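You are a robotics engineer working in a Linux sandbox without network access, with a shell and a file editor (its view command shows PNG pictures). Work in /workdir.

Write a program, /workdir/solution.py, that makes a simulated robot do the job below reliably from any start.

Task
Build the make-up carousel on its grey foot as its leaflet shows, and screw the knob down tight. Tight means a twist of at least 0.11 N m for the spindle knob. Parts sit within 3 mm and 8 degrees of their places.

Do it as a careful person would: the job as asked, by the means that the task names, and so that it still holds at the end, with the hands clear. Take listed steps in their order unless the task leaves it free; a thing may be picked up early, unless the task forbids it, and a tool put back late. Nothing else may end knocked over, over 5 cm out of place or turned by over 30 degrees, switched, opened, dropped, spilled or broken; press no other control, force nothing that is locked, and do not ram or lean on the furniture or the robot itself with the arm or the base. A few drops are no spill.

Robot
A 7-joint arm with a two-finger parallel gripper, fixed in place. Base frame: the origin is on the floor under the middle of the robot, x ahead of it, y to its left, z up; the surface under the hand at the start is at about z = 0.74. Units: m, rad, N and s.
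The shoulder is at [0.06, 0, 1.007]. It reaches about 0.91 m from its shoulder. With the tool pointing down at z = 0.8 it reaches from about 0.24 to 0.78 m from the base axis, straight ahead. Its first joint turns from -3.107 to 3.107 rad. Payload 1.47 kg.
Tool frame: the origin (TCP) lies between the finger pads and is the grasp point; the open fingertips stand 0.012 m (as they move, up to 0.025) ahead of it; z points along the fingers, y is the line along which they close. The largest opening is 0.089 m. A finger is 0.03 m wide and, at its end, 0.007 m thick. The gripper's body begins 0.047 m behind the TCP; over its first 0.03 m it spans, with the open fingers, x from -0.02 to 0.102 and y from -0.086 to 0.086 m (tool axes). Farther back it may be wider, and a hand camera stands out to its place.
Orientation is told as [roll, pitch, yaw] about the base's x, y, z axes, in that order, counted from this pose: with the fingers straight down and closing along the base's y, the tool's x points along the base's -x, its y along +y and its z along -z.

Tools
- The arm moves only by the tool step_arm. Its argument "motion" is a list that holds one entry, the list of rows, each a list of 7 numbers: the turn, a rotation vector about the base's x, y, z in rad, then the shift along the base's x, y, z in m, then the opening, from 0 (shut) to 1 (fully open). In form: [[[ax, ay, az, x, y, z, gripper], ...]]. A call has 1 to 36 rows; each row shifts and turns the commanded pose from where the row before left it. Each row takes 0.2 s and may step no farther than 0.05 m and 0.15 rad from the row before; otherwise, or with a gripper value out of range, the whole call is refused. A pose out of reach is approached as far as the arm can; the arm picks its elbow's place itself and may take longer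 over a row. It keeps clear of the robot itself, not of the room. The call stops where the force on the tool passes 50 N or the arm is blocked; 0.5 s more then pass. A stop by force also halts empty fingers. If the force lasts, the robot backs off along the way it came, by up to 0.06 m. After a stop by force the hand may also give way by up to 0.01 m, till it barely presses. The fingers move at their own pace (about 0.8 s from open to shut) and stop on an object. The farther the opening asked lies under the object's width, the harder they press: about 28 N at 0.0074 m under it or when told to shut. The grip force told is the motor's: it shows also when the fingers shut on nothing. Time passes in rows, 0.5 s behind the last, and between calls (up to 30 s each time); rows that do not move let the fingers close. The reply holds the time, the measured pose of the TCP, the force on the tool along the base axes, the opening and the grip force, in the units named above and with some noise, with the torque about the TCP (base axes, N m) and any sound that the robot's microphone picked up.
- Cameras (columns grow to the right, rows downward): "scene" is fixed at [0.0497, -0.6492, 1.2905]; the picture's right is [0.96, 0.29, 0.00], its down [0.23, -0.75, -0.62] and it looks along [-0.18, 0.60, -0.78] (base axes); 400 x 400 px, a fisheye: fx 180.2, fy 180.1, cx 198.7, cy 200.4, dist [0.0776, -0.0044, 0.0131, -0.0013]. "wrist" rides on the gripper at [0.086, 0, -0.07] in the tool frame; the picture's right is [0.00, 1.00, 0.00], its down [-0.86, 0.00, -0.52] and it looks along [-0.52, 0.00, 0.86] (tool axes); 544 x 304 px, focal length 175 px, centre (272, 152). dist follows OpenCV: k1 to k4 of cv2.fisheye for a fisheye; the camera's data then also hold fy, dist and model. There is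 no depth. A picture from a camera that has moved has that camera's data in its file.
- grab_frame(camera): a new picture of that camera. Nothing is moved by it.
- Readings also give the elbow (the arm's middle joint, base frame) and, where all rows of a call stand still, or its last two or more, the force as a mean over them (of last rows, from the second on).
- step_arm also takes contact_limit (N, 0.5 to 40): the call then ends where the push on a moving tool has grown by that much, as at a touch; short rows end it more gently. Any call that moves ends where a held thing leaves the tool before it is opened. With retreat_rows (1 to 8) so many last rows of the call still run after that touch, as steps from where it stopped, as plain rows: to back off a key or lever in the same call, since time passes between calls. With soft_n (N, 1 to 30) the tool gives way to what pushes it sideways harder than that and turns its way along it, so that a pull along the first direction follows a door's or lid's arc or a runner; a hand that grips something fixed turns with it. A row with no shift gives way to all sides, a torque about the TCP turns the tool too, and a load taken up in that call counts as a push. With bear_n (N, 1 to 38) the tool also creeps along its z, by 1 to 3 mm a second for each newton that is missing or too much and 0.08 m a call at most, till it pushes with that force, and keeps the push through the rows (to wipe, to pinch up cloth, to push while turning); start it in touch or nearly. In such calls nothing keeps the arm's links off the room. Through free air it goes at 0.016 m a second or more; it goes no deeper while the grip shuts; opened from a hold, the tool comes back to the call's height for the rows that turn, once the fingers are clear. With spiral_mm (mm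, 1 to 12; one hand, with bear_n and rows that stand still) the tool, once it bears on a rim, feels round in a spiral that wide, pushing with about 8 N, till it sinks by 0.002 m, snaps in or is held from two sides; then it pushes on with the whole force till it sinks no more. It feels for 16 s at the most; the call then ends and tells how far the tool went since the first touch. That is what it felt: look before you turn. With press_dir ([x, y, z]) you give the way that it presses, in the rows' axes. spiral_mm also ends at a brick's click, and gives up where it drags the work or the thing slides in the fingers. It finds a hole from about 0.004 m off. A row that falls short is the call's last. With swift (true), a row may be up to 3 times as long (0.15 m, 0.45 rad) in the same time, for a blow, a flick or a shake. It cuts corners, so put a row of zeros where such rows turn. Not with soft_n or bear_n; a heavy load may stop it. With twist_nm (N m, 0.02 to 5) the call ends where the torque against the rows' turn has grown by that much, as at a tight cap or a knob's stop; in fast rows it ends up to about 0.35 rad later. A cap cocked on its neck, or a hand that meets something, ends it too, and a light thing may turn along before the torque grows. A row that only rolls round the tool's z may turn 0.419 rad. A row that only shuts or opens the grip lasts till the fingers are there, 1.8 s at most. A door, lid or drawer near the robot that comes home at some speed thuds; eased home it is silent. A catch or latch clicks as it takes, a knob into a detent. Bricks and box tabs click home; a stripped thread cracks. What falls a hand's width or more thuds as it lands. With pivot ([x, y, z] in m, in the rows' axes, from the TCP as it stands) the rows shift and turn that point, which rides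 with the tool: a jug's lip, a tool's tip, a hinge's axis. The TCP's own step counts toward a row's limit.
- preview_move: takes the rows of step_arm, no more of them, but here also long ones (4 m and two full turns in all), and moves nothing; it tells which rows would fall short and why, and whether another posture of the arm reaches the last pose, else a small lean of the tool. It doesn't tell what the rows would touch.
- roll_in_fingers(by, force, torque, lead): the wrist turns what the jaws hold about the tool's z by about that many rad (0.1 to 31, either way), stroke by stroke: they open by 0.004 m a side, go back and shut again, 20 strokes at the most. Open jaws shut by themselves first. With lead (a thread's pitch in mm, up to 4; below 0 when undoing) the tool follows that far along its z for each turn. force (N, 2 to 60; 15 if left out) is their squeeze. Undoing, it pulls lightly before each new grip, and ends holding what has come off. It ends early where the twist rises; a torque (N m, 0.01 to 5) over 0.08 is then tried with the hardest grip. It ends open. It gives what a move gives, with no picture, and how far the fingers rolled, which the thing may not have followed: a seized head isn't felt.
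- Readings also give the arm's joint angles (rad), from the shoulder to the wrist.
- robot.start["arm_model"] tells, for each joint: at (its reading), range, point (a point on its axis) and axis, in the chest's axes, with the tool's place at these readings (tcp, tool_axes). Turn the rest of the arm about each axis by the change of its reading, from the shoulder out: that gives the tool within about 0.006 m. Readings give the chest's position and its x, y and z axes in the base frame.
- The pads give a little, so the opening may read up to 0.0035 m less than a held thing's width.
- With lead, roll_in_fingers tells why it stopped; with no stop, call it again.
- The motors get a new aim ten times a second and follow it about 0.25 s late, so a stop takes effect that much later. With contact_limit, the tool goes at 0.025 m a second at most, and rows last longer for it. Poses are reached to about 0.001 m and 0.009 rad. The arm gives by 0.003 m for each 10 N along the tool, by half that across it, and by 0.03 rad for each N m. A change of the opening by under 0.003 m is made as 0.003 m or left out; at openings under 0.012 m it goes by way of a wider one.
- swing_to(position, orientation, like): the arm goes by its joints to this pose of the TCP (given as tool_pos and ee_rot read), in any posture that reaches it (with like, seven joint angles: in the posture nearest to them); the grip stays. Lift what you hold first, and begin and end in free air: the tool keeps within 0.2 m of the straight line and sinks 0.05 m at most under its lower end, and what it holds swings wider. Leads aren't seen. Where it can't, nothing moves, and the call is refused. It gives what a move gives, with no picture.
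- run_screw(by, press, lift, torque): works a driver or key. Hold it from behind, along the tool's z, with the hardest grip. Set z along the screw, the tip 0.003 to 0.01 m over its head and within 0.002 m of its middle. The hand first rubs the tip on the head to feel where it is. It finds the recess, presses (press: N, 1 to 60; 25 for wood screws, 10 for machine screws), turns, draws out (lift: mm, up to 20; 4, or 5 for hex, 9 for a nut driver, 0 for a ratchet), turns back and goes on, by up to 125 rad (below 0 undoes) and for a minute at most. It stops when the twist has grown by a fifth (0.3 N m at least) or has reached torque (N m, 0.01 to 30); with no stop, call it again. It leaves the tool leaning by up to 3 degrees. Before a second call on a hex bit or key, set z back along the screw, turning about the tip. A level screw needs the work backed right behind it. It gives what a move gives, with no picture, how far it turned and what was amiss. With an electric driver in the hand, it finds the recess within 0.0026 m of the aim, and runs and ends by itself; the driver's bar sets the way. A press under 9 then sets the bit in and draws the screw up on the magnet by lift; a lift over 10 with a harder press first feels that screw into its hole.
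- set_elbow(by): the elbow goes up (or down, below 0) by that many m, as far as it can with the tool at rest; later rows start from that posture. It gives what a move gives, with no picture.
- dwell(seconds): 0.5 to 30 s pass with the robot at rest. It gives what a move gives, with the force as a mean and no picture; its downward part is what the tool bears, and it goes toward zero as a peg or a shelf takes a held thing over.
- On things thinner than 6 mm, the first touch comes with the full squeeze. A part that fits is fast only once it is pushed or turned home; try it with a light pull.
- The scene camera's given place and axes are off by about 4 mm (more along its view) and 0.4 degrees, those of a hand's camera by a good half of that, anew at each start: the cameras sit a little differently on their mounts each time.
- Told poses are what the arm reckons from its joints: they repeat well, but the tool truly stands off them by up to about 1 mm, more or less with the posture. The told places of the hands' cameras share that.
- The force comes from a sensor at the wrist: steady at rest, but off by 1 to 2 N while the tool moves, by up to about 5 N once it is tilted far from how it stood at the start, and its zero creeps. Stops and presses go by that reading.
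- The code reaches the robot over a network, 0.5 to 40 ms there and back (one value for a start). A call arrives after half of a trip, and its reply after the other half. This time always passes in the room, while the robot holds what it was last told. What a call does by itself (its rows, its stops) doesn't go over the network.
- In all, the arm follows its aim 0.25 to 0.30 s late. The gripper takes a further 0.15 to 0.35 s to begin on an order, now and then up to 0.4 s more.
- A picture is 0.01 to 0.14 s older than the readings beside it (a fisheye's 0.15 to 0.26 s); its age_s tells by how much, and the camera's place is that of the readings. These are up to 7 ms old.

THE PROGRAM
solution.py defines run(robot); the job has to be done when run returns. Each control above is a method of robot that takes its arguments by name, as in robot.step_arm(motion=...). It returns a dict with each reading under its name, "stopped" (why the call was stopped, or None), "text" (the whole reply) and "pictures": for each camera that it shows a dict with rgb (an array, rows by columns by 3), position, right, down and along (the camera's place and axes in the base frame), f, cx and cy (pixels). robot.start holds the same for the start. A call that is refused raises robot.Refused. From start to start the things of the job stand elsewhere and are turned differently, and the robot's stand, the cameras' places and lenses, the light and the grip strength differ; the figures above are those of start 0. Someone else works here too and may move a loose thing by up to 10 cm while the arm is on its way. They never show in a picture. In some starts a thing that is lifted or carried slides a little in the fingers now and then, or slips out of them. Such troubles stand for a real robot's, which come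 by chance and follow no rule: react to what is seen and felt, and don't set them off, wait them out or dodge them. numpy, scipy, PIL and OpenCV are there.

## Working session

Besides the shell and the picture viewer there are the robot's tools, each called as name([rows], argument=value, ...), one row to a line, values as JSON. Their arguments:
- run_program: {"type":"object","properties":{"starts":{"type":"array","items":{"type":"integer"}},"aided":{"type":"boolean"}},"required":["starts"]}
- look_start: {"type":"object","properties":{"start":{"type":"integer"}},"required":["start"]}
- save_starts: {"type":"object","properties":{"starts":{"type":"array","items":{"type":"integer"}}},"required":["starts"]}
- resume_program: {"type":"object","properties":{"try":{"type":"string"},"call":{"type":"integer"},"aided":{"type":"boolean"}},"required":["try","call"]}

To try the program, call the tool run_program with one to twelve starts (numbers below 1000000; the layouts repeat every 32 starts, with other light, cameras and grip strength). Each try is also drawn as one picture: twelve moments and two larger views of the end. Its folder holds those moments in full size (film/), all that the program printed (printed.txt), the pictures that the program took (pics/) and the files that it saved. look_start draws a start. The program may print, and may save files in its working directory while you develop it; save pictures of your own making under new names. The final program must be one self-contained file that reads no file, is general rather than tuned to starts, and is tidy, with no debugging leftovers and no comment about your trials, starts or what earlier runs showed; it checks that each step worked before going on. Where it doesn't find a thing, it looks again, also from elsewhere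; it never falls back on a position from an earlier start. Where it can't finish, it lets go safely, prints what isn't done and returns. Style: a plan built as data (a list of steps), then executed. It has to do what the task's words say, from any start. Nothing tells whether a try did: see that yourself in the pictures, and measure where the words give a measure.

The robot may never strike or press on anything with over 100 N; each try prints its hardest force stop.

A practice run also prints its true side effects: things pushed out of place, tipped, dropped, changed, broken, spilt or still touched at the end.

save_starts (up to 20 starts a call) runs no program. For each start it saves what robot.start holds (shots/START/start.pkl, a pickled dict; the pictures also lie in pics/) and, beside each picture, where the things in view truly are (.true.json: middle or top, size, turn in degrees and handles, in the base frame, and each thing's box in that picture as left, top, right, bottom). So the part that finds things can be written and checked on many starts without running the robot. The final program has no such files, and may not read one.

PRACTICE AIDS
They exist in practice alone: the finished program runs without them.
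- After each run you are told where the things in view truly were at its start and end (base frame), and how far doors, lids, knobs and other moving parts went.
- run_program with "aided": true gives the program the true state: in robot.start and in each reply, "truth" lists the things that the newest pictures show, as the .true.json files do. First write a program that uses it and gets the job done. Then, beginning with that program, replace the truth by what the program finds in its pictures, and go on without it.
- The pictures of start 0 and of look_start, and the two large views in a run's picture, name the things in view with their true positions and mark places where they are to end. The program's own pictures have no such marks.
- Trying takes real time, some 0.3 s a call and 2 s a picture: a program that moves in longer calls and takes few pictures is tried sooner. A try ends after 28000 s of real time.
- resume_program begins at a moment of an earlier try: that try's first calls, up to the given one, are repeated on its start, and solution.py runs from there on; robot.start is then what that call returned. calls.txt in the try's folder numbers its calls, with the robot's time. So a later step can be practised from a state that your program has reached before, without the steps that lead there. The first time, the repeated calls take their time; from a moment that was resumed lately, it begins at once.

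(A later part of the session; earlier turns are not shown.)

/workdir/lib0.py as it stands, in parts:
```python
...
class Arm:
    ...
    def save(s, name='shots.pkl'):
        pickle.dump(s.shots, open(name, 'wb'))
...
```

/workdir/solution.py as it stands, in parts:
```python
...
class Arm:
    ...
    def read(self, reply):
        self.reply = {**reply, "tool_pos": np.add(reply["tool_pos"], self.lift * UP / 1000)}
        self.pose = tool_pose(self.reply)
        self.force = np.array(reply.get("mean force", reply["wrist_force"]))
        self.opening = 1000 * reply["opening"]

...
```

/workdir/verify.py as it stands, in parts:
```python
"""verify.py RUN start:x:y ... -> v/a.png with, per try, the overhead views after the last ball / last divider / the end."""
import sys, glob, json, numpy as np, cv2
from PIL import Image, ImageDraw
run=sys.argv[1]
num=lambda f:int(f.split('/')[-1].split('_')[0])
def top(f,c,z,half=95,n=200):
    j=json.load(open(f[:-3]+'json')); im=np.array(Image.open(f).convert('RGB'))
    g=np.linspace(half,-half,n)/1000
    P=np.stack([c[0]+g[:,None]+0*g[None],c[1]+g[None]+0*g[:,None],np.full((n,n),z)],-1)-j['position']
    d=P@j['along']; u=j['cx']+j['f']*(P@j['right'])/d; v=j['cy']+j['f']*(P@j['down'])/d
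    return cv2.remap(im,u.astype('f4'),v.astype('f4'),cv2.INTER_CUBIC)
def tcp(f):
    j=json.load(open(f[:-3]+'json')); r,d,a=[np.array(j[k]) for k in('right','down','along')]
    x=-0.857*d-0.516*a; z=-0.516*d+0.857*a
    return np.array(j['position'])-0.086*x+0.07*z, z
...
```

View /workdir/v/b.png

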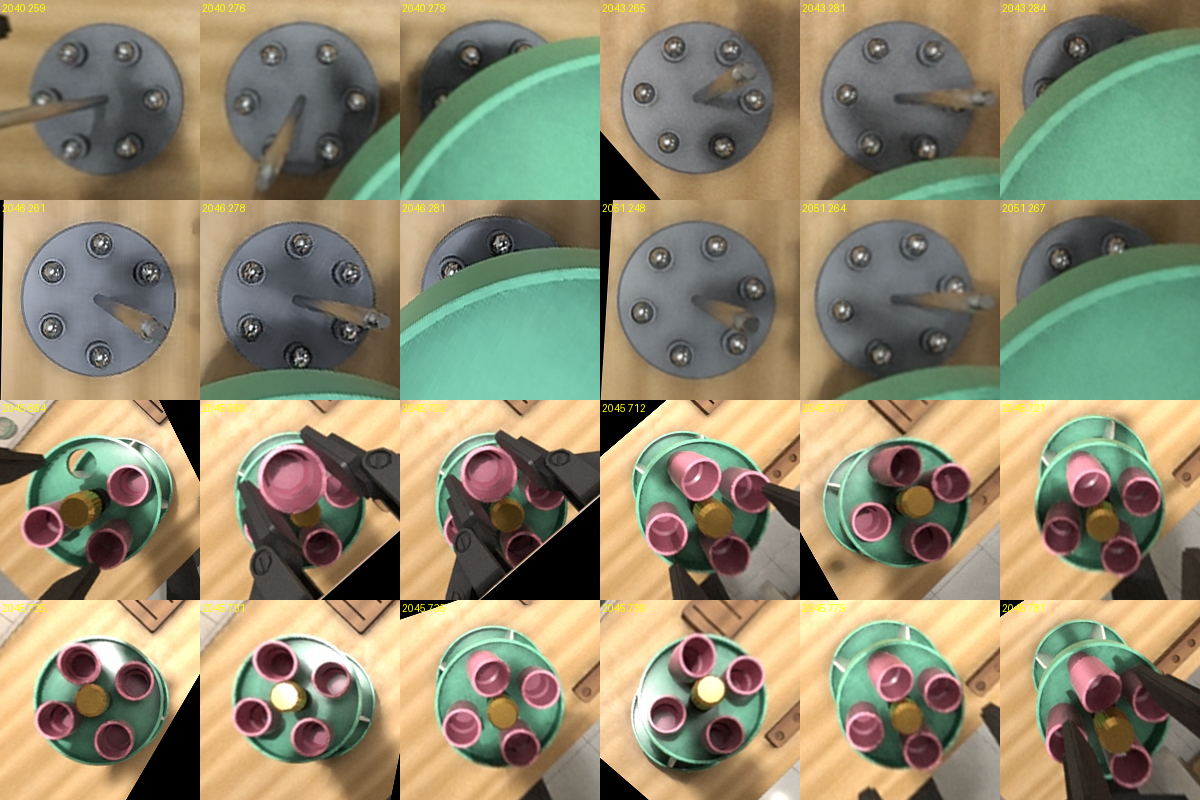

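run_program(starts=[2052,2053,2054,2055,2056,2057,2058,2059])

```text
start 2052: the program ran to its end; ended at 1401 s after 756 calls; force stops 0; side effects: none; picture: runs/079_start2052/film.png
truly, at the start (base frame, m): carousel foot middle [0.376, -0.174, 0.812], turned -84.0 degrees; turntable dish middle [0.31, 0.05, 0.752], turned 18.0 degrees; grooved column middle [0.388, -0.436, 0.785], turned -118.0 degrees; dish divider middle [0.545, -0.303, 0.775], turned 180.0 degrees; dish divider middle [0.545, -0.343, 0.775], turned 180.0 degrees; dish divider middle [0.544, -0.383, 0.775], turned 180.0 degrees; dish divider middle [0.544, -0.423, 0.775], turned 180.0 degrees; cup deck middle [0.521, 0.042, 0.748], turned 99.0 degrees; brush cup middle [0.565, -0.196, 0.762], turned 5.0 degrees; brush cup middle [0.31, -0.629, 0.762], turned 35.0 degrees; brush cup middle [0.32, -0.43, 0.762], turned 14.0 degrees; brush cup middle [0.454, -0.537, 0.762], turned 111.0 degrees; bearing ball middle [0.262, -0.21, 0.748], turned 102.0 degrees; bearing ball middle [0.296, -0.571, 0.748], turned 29.0 degrees; spindle collar middle [0.325, -0.521, 0.745], turned -122.0 degrees; spindle knob middle [0.336, -0.311, 0.753], turned -44.0 degrees
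truly, at the end (base frame, m): carousel foot middle [0.376, -0.174, 0.812], turned -84.0 degrees; turntable dish middle [0.376, -0.174, 0.78], turned -20.0 degrees; grooved column middle [0.376, -0.174, 0.817], turned -81.0 degrees; dish divider middle [0.421, -0.167, 0.802], turned 8.0 degrees; dish divider middle [0.382, -0.22, 0.802], turned -84.0 degrees; dish divider middle [0.369, -0.129, 0.802], turned 98.0 degrees; dish divider middle [0.331, -0.181, 0.802], turned -172.0 degrees; cup deck middle [0.376, -0.174, 0.865], turned 98.0 degrees; brush cup middle [0.341, -0.148, 0.864], turned 33.0 degrees; brush cup middle [0.412, -0.201, 0.864], turned 70.0 degrees; brush cup middle [0.403, -0.139, 0.864], turned 124.0 degrees; brush cup middle [0.35, -0.209, 0.864], turned 83.0 degrees; spindle collar middle [0.376, -0.174, 0.868], turned -90.0 degrees; spindle knob middle [0.376, -0.174, 0.888], turned -13.0 degrees; ball block middle [0.26, -0.37, 0.746], turned -90.0 degrees; divider block middle [0.544, -0.363, 0.748], turned -90.0 degrees
deck onto the column: the deck is not where it was
the knob is tight at 0.19 N m

start 2053: the program ran to its end; ended at 1252 s after 689 calls; force stops 0; side effects: none; picture: runs/079_start2053/film.png
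truly, at the start (base frame, m): carousel foot middle [0.43, -0.174, 0.812], turned -80.0 degrees; turntable dish middle [0.309, 0.073, 0.752], turned 72.0 degrees; grooved column middle [0.306, -0.104, 0.785], turned -167.0 degrees; dish divider middle [0.483, -0.34, 0.775], turned 178.0 degrees; dish divider middle [0.482, -0.38, 0.775], turned 178.0 degrees; dish divider middle [0.481, -0.42, 0.775], turned 178.0 degrees; dish divider middle [0.48, -0.46, 0.775], turned 178.0 degrees; cup deck middle [0.506, 0.05, 0.748], turned -92.0 degrees; brush cup middle [0.554, -0.215, 0.762], turned 134.0 degrees; brush cup middle [0.386, -0.387, 0.762], turned -145.0 degrees; brush cup middle [0.525, -0.573, 0.762], turned 5.0 degrees; brush cup middle [0.389, -0.456, 0.762], turned -141.0 degrees; bearing ball middle [0.319, -0.222, 0.748], turned 65.0 degrees; bearing ball middle [0.322, -0.36, 0.748], turned -50.0 degrees; bearing ball middle [0.319, -0.399, 0.748], turned 49.0 degrees; bearing ball middle [0.447, -0.293, 0.748], turned -71.0 degrees
truly, at the end (base frame, m): turntable dish middle [0.43, -0.174, 0.78], turned 21.0 degrees; dish divider middle [0.473, -0.156, 0.802], turned 23.0 degrees; dish divider middle [0.448, -0.217, 0.802], turned -67.0 degrees; dish divider middle [0.388, -0.191, 0.802], turned -158.0 degrees; cup deck middle [0.43, -0.174, 0.865], turned -157.0 degrees; brush cup middle [0.471, -0.191, 0.864], turned 172.0 degrees; brush cup middle [0.447, -0.133, 0.864], turned -34.0 degrees; brush cup middle [0.414, -0.215, 0.864], turned 179.0 degrees; brush cup middle [0.389, -0.157, 0.864], turned -87.0 degrees; spindle collar middle [0.43, -0.174, 0.868], turned -89.0 degrees; spindle knob middle [0.43, -0.174, 0.888], turned -113.0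 degrees; divider block middle [0.481, -0.4, 0.748], turned -92.0 degrees; carousel leaflet middle [0.74, -0.26, 0.873], turned -83.0 degrees; ball block middle [0.26, -0.37, 0.746], turned -90.0 degrees
the knob is tight at 0.17 N m

start 2054: the program ran to its end; ended at 2245 s after 1235 calls; force stops 0; side effects: none; picture: runs/079_start2054/film.png
truly, at the start (base frame, m): carousel foot middle [0.448, 0.311, 0.812], turned -34.0 degrees; turntable dish middle [0.205, 0.387, 0.752], turned -51.0 degrees; grooved column middle [0.3, 0.288, 0.785], turned 43.0 degrees; dish divider middle [0.628, 0.253, 0.775], turned -114.0 degrees; dish divider middle [0.664, 0.236, 0.775], turned -114.0 degrees; dish divider middle [0.701, 0.22, 0.775], turned -114.0 degrees; dish divider middle [0.737, 0.204, 0.775], turned -114.0 degrees; cup deck middle [0.374, 0.512, 0.748], turned 128.0 degrees; brush cup middle [0.553, 0.072, 0.762], turned 6.0 degrees; brush cup middle [0.586, -0.03, 0.762], turned -54.0 degrees; brush cup middle [0.574, 0.154, 0.762], turned -40.0 degrees; brush cup middle [0.62, 0.107, 0.762], turned 43.0 degrees; bearing ball middle [0.55, 0.259, 0.748], turned -145.0 degrees; bearing ball middle [0.652, -0.036, 0.748], turned 19.0 degrees; bearing ball middle [0.617, 0.01, 0.748], turned 173.0 degrees; bearing ball middle [0.387, 0.22, 0.748], turned 43.0 degrees
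truly, at the end (base frame, m): carousel foot middle [0.448, 0.311, 0.812], turned -34.0 degrees; turntable dish middle [0.447, 0.312, 0.78], turned -85.0 degrees; grooved column middle [0.447, 0.311, 0.817], turned -6.0 degrees; dish divider middle [0.452, 0.357, 0.802], turned 84.0 degrees; dish divider middle [0.492, 0.307, 0.802], turned -4.0 degrees; dish divider middle [0.402, 0.317, 0.802], turned 173.0 degrees; cup deck middle [0.447, 0.311, 0.865], turned 84.0 degrees; brush cup middle [0.412, 0.283, 0.864], turned 36.0 degrees; brush cup middle [0.419, 0.346, 0.864], turned 67.0 degrees; brush cup middle [0.481, 0.339, 0.864], turned -17.0 degrees; brush cup middle [0.475, 0.278, 0.864], turned 23.0 degrees; spindle collar middle [0.448, 0.311, 0.868], turned -68.0 degrees; spindle knob middle [0.448, 0.311, 0.888], turned 176.0 degrees; carousel leaflet middle [0.673, 0.527, 0.873], turned -40.0 degrees; divider block middle [0.683, 0.228, 0.748], turned -23.0 degrees; ball block middle [0.445, 0.064, 0.746], turned -45.0 degrees
divider 3 into its groove: stopped in row 6: the held thing left the tool; the commanded pose is now the measured one
collar over the spindle: the collar does not go in
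collar over the spindle: the collar does not go in
collar over the spindle: the collar is not where it was
knob onto the spindle: the knob is not where it was
knob onto the spindle: the knob is not where it was
the knob is tight at 0.18 N m

start 2055: the program ran to its end; ended at 1435 s after 778 calls; force stops 0; side effects: none; picture: runs/079_start2055/film.png
truly, at the start (base frame, m): carousel foot middle [0.218, 0.432, 0.812], turned 74.0 degrees; turntable dish middle [0.021, 0.353, 0.752], turned 0.0 degrees; grooved column middle [0.613, 0.51, 0.785], turned -50.0 degrees; dish divider middle [0.381, 0.549, 0.775], turned -87.0 degrees; dish divider middle [0.421, 0.551, 0.775], turned -87.0 degrees; dish divider middle [0.461, 0.553, 0.775], turned -87.0 degrees; dish divider middle [0.501, 0.556, 0.775], turned -87.0 degrees; cup deck middle [0.02, 0.545, 0.748], turned 7.0 degrees; brush cup middle [0.473, 0.435, 0.762], turned 80.0 degrees; brush cup middle [0.241, 0.567, 0.762], turned 128.0 degrees; brush cup middle [0.577, 0.607, 0.762], turned -51.0 degrees; brush cup middle [0.642, 0.327, 0.762], turned 97.0 degrees; bearing ball middle [0.193, 0.626, 0.748], turned -152.0 degrees; bearing ball middle [0.35, 0.445, 0.748], turned 108.0 degrees; bearing ball middle [0.393, 0.432, 0.748], turned -101.0 degrees; bearing ball middle [0.398, 0.266, 0.748], turned 81.0 degrees
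truly, at the end (base frame, m): turntable dish middle [0.218, 0.432, 0.78], turned -29.0 degrees; dish divider middle [0.195, 0.472, 0.802], turned 120.0 degrees; dish divider middle [0.257, 0.455, 0.802], turned 30.0 degrees; cup deck middle [0.218, 0.432, 0.865], turned -61.0 degrees; brush cup middle [0.176, 0.445, 0.864], turned -154.0 degrees; brush cup middle [0.261, 0.421, 0.864], turned 0.0 degrees; brush cup middle [0.23, 0.475, 0.864], turned -29.0 degrees; brush cup middle [0.206, 0.39, 0.864], turned 142.0 degrees; spindle collar middle [0.218, 0.432, 0.868], turned 18.0 degrees; spindle knob middle [0.218, 0.432, 0.888], turned -77.0 degrees; ball block middle [0.42, 0.31, 0.746], turned 0.0 degrees; divider block middle [0.441, 0.552, 0.748], turned 3.0 degrees; carousel leaflet middle [0.273, 0.796, 0.873], turned -13.0 degrees
divider 3 into its groove: stopped in row 6: the held thing left the tool; the commanded pose is now the measured one
the knob is tight at 0.18 N m

start 2056: the program ran to its end; ended at 1378 s after 743 calls; force stops 0; side effects: none; picture: runs/079_start2056/film.png
truly, at the start (base frame, m): carousel foot middle [0.283, 0.594, 0.812], turned -45.0 degrees; turntable dish middle [0.054, 0.667, 0.752], turned -45.0 degrees; grooved column middle [0.421, 0.67, 0.785], turned -45.0 degrees; dish divider middle [0.458, 0.531, 0.775], turned -131.0 degrees; dish divider middle [0.488, 0.505, 0.775], turned -131.0 degrees; dish divider middle [0.518, 0.479, 0.775], turned -131.0 degrees; dish divider middle [0.549, 0.453, 0.775], turned -131.0 degrees; cup deck middle [0.196, 0.8, 0.748], turned -46.0 degrees; brush cup middle [0.472, 0.291, 0.762], turned 65.0 degrees; brush cup middle [0.365, 0.405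, 0.762], turned 180.0 degrees; brush cup middle [0.345, 0.486, 0.762], turned -6.0 degrees; brush cup middle [0.552, 0.36, 0.762], turned 47.0 degrees; spindle collar middle [0.647, 0.443, 0.745], turned 2.0 degrees; spindle knob middle [0.138, 0.494, 0.753], turned 67.0 degrees
truly, at the end (base frame, m): turntable dish middle [0.283, 0.595, 0.78], turned -76.0 degrees; dish divider middle [0.263, 0.636, 0.802], turned 116.0 degrees; cup deck middle [0.283, 0.595, 0.865], turned -159.0 degrees; brush cup middle [0.242, 0.613, 0.864], turned 12.0 degrees; brush cup middle [0.301, 0.635, 0.864], turned -114.0 degrees; brush cup middle [0.323, 0.577, 0.864], turned 175.0 degrees; brush cup middle [0.265, 0.555, 0.864], turned -86.0 degrees; spindle collar middle [0.283, 0.595, 0.868], turned -16.0 degrees; spindle knob middle [0.283, 0.594, 0.888], turned 64.0 degrees; carousel leaflet middle [0.516, 0.805, 0.873], turned -46.0 degrees; divider block middle [0.503, 0.492, 0.748], turned -41.0 degrees; ball block middle [0.304, 0.346, 0.746], turned -45.0 degrees
ball 3 into its seat: the cup is not where it was
the knob is tight at 0.18 N m

start 2057: the program ran to its end; ended at 1223 s after 658 calls; force stops 0; side effects: none; picture: runs/079_start2057/film.png
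truly, at the start (base frame, m): carousel foot middle [0.23, 0.514, 0.812], turned 46.0 degrees; turntable dish middle [0.024, 0.379, 0.752], turned -3.0 degrees; grooved column middle [0.594, 0.443, 0.785], turned 145.0 degrees; dish divider middle [0.424, 0.578, 0.775], turned -88.0 degrees; dish divider middle [0.464, 0.58, 0.775], turned -88.0 degrees; dish divider middle [0.504, 0.582, 0.775], turned -88.0 degrees; dish divider middle [0.544, 0.583, 0.775], turned -88.0 degrees; cup deck middle [0.033, 0.559, 0.748], turned -1.0 degrees; brush cup middle [0.234, 0.314, 0.762], turned -17.0 degrees; brush cup middle [0.37, 0.44, 0.762], turned 19.0 degrees; brush cup middle [0.515, 0.396, 0.762], turned 111.0 degrees; brush cup middle [0.374, 0.368, 0.762], turned 152.0 degrees; bearing ball middle [0.496, 0.266, 0.748], turned -159.0 degrees; bearing ball middle [0.222, 0.382, 0.748], turned -123.0 degrees; bearing ball middle [0.288, 0.389, 0.748], turned -4.0 degrees; bearing ball middle [0.401, 0.494, 0.748], turned -9.0 degrees
truly, at the end (base frame, m): turntable dish middle [0.23, 0.515, 0.78], turned -45.0 degrees; dish divider middle [0.205, 0.553, 0.802], turned 123.0 degrees; dish divider middle [0.192, 0.49, 0.802], turned -147.0 degrees; dish divider middle [0.255, 0.477, 0.802], turned -57.0 degrees; cup deck middle [0.23, 0.515, 0.865], turned -57.0 degrees; brush cup middle [0.187, 0.524, 0.864], turned -83.0 degrees; brush cup middle [0.239, 0.559, 0.864], turned -81.0 degrees; brush cup middle [0.221, 0.472, 0.864], turned 147.0 degrees; brush cup middle [0.273, 0.507, 0.864], turned 96.0 degrees; spindle collar middle [0.23, 0.515, 0.868], turned 101.0 degrees; spindle knob middle [0.23, 0.514, 0.888], turned -101.0 degrees; carousel leaflet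 middle [0.157, 0.776, 0.873], turned -8.0 degrees; divider block middle [0.484, 0.581, 0.748], turned 2.0 degrees; ball block middle [0.42, 0.31, 0.746], turned 0.0 degrees
the knob is tight at 0.17 N m

start 2058: the program ran to its end; ended at 1467 s after 800 calls; force stops 0; side effects: none; picture: runs/079_start2058/film.png
truly, at the start (base frame, m): carousel foot middle [0.165, 0.544, 0.812], turned -75.0 degrees; turntable dish middle [-0.022, 0.442, 0.752], turned 0.0 degrees; grooved column middle [0.426, 0.494, 0.785], turned -29.0 degrees; dish divider middle [0.342, 0.633, 0.775], turned -92.0 degrees; dish divider middle [0.382, 0.632, 0.775], turned -92.0 degrees; cup deck middle [-0.033, 0.635, 0.748], turned -3.0 degrees; brush cup middle [0.147, 0.41, 0.762], turned 1.0 degrees; brush cup middle [0.526, 0.682, 0.762], turned 46.0 degrees; brush cup middle [0.291, 0.477, 0.762], turned 168.0 degrees; brush cup middle [0.226, 0.666, 0.762], turned -100.0 degrees; bearing ball middle [0.307, 0.551, 0.748], turned 104.0 degrees; bearing ball middle [0.221, 0.422, 0.748], turned 5.0 degrees; spindle collar middle [0.527, 0.561, 0.745], turned 70.0 degrees; spindle knob middle [0.178, 0.345, 0.753], turned 149.0 degrees; ball block middle [0.37, 0.36, 0.746], turned 0.0 degrees
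truly, at the end (base frame, m): carousel foot middle [0.165, 0.544, 0.812], turned -75.0 degrees; turntable dish middle [0.166, 0.544, 0.78], turned -18.0 degrees; grooved column middle [0.165, 0.544, 0.817], turned 34.0 degrees; dish divider middle [0.14, 0.582, 0.802], turned 124.0 degrees; dish divider middle [0.191, 0.506, 0.802], turned -56.0 degrees; dish divider middle [0.204, 0.57, 0.802], turned 34.0 degrees; dish divider middle [0.128, 0.518, 0.802], turned -146.0 degrees; cup deck middle [0.165, 0.544, 0.865], turned -55.0 degrees; brush cup middle [0.209, 0.536, 0.864], turned 66.0 degrees; brush cup middle [0.173, 0.587, 0.864], turned 66.0 degrees; brush cup middle [0.157, 0.501, 0.864], turned -128.0 degrees; brush cup middle [0.122, 0.551, 0.864], turned 143.0 degrees; spindle collar middle [0.165, 0.544, 0.868], turned 87.0 degrees; spindle knob middle [0.165, 0.544, 0.888], turned 159.0 degrees; carousel leaflet middle [0.141, 0.856, 0.873], turned -8.0 degrees; divider block middle [0.402, 0.631, 0.748], turned -2.0 degrees
divider 2 into its groove: stopped in row 3: the held thing left the tool; the commanded pose is now the measured one
the knob is tight at 0.17 N m

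start 2059: the program ran to its end; ended at 1393 s after 748 calls; force stops 0; side effects: none; picture: runs/079_start2059/film.png
truly, at the start (base frame, m): carousel foot middle [0.328, 0.532, 0.812], turned -48.0 degrees; turntable dish middle [0.132, 0.613, 0.752], turned -42.0 degrees; grooved column middle [0.628, 0.301, 0.785], turned -109.0 degrees; dish divider middle [0.533, 0.48, 0.775], turned -135.0 degrees; dish divider middle [0.561, 0.451, 0.775], turned -135.0 degrees; dish divider middle [0.59, 0.423, 0.775], turned -135.0 degrees; dish divider middle [0.618, 0.395, 0.775], turned -135.0 degrees; cup deck middle [0.257, 0.766, 0.748], turned -47.0 degrees; brush cup middle [0.229, 0.453, 0.762], turned 141.0 degrees; brush cup middle [0.477, 0.401, 0.762], turned -171.0 degrees; brush cup middle [0.534, 0.336, 0.762], turned 117.0 degrees; brush cup middle [0.503, 0.24, 0.762], turned -10.0 degrees; bearing ball middle [0.441, 0.276, 0.748], turned -27.0 degrees; bearing ball middle [0.449, 0.51, 0.748], turned 14.0 degrees; bearing ball middle [0.553, 0.136, 0.748], turned 33.0 degrees; bearing ball middle [0.392, 0.352, 0.748], turned -39.0 degrees
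truly, at the end (base frame, m): turntable dish middle [0.327, 0.533, 0.78], turned -63.0 degrees; dish divider middle [0.368, 0.552, 0.802], turned 26.0 degrees; dish divider middle [0.308, 0.574, 0.802], turned 115.0 degrees; cup deck middle [0.327, 0.533, 0.865], turned 25.0 degrees; brush cup middle [0.342, 0.574, 0.864], turned 178.0 degrees; brush cup middle [0.286, 0.548, 0.864], turned 123.0 degrees; brush cup middle [0.369, 0.518, 0.864], turned -102.0 degrees; brush cup middle [0.312, 0.491, 0.864], turned 35.0 degrees; spindle collar middle [0.328, 0.532, 0.868], turned -114.0 degrees; spindle knob middle [0.328, 0.532, 0.888], turned 52.0 degrees; carousel leaflet middle [0.628, 0.65, 0.873], turned -50.0 degrees; ball block middle [0.375, 0.276, 0.746], turned -45.0 degrees; divider block middle [0.575, 0.438, 0.748], turned -45.0 degrees
deck onto the column: the deck is not where it was
the knob is tight at 0.17 N m
```

```bash
cd /workdir; cmp solution.py runs/079_start2052/solution.py && echo same file; rm -f v/a.png; python verify.py 079 2052:.376:-.174 2053:.43:-.174 2054:.448:.311 2055:.218:.432 2056:.283:.594 2057:.23:.514 2058:.165:.544 2059:.328:.532; python - <<'EOF'
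import sys,glob,json,numpy as np
from PIL import Image, ImageDraw
exec(open('verify.py').read().split('rows=[]')[0].replace('run=sys.argv[1]',''))
c=np.array([.448,.311]); fs=sorted(glob.glob('runs/079_start2054/pics/*_wrist.png'),key=num); T=[tcp(f) for f in fs]
over=[i for i,(p,z) in enumerate(T) if z[2]<-0.99 and abs(p[2]-0.94)<0.004 and np.linalg.norm(p[:2]-c)<0.005]
print([num(fs[i]) for i in over])
print(' | '.join(f'{num(f)} {1000*(p[0]-c[0]):.0f},{1000*(p[1]-c[1]):.0f},{1000*p[2]:.0f}' for f,(p,z) in list(zip(fs,T))[over[-9]:over[-6]] if p[2]<1.06))
EOF
```

```text
same file
[283, 320, 360, 423, 548, 583, 617, 977, 1151, 1161, 1196, 1223, 1249, 1276, 1302]
617 -1,0,940 | 621 296,-238,901 | 623 295,-239,793 | 632 0,0,960 | 635 -1,0,933 | 641 -0,1,932 | 647 -1,1,933 | 653 -0,-1,933 | 659 -0,2,932 | 665 -1,0,932 | 676 1,1,932 | 682 -1,1,932 | 688 -0,-1,932 | 698 0,2,932 | 704 -3,0,932 | 715 1,-0,932 | 724 -1,-0,1030 | 728 0,-0,1031 | 732 -0,-0,961 | 736 -1,0,932 | 742 -0,1,933 | 748 -1,-0,932 | 756 1,1,932 | 762 -1,1,932 | 768 0,-1,932 | 778 0,1,932 | 785 -2,1,932 | 795 1,-1,932 | 801 -1,2,933 | 807 -1,-2,932 | 817 1,1,932 | 868 -38,200,897 | 870 -41,203,788 | 876 -40,203,931 | 880 -61,174,927 | 884 -60,176,927 | 888 -59,183,864 | 892 -59,183,864 | 896 -44,203,827 | 935 -40,204,898 | 937 -39,203,792 | 953 -78,202,896 | 955 -78,202,789 | 963 0,0,958 | 966 -0,0,929 | 977 -0,0,940 | 981 -146,-107,906 | 983 -148,-108,806 | 990 -147,-108,930 | 994 -148,-108,930 | 999 -148,-107,930 | 1005 -68,-102,834 | 1010 -83,-113,831 | 1014 -95,-123,827 | 1053 -78,-99,903 | 1055 -77,-99,814 | 1070 -188,82,904 | 1072 -187,82,805 | 1079 -187,83,930 | 1083 -187,82,930 | 1087 -186,81,931 | 1091 -191,81,829 | 1095 -192,81,828 | 1099 -192,82,828 | 1138 -186,81,905 | 1140 -187,82,806 | 1148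 -0,1,966 | 1151 -0,0,937
```

View /workdir/v/a.png

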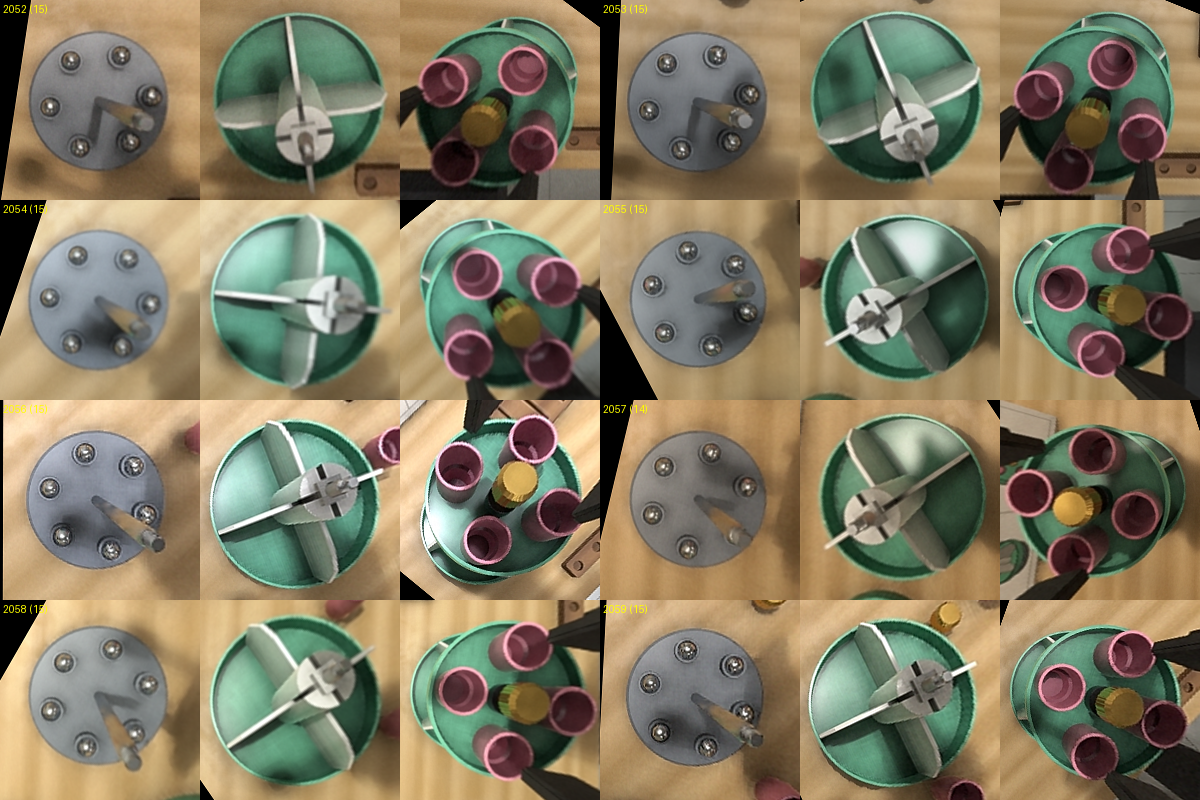

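```bash
cd /workdir && python - <<'EOF'
from PIL import Image, ImageDraw
ns=[621,623,632,635,641,715,868,870,937,955,963,966,981,983,1055,1072,1140,1148]
W=Image.new('RGB',(1320,660))
for k,n in enumerate(ns):
    t=Image.open(f'runs/079_start2054/pics/{n}_wrist.png').convert('RGB').crop((207,85,337,215)).resize((220,220),Image.BICUBIC)
    ImageDraw.Draw(t).text((2,2),str(n),fill='cyan'); W.paste(t,(220*(k%6),220*(k//6)))
W.save('v/b.png')
EOF
```

```text
(no output)
```

View /workdir/v/b.png

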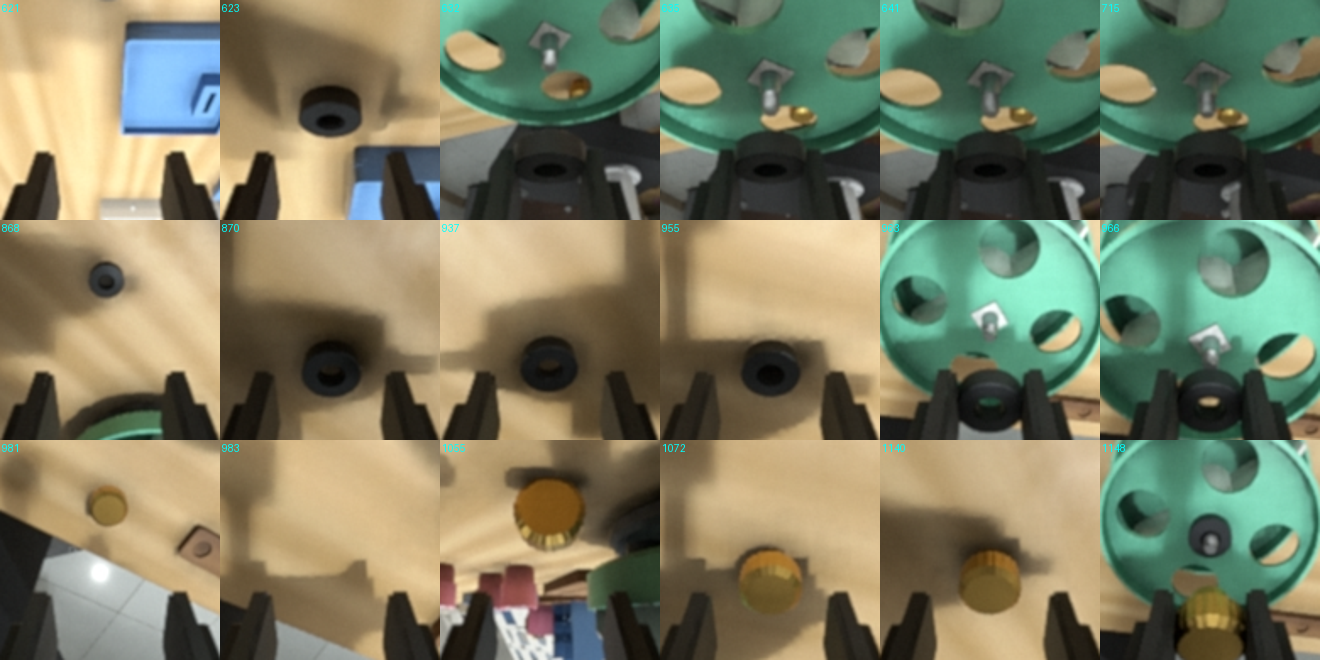

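```bash
cd /workdir && python - <<'EOF'
import sys,glob,json,numpy as np
from PIL import Image, ImageDraw
exec(open('verify.py').read().split('rows=[]')[0].replace('run=sys.argv[1]',''))
c=np.array([.23,.514]); fs=sorted(glob.glob('runs/079_start2057/pics/*_wrist.png'),key=num); T=[tcp(f) for f in fs]
low=[i for i,(p,z) in enumerate(T) if p[2]<0.83 and 0.035<np.linalg.norm(p[:2]-c)<0.07]
after=[f for f,(p,z) in list(zip(fs,T))[low[-1]:] if np.linalg.norm(p[:2]-c)<0.13][:3]
Image.fromarray(np.hstack([top(f,c,0.76,85,260) for f in after])).save('v/b.png')
EOF
grep -n -i -E "note\(|debug|truth|open\(|pickle|trial|todo|start [0-9]|run [0-9]|sleep" solution.py; grep -n "print(" solution.py; python unused.py; cat runs/07[789]_start*/printed.txt | grep -c "left the tool"; grep -l "left the tool" runs/07[789]_start*/printed.txt | wc -l; grep -l "not done" runs/07[789]_start*/printed.txt | wc -l; grep -h "tight at" runs/07[789]_start*/printed.txt | sort | sed -n '1p;$p'; grep -h "tight at" runs/07[789]_start*/printed.txt | wc -l
```

```text
2010:        print(f"the knob is tight at {twists[-1]:.2f} N m")
2049:                print(f"{step.title}: {trouble}")
2111:        print("not done:", step.title)
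unused def run
unused arg find_foot step
unused arg take_stock step
unused arg make_room step
8
7
0
the knob is tight at 0.16 N m
the knob is tight at 0.31 N m
32
```

View /workdir/v/b.png

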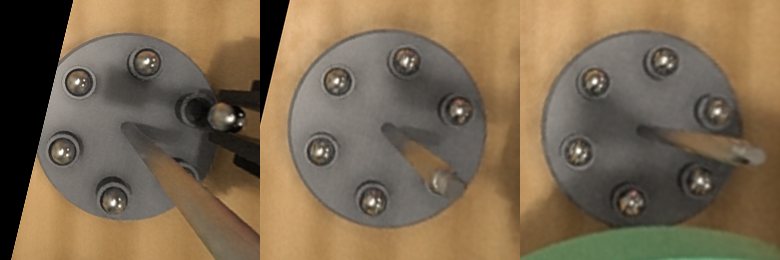

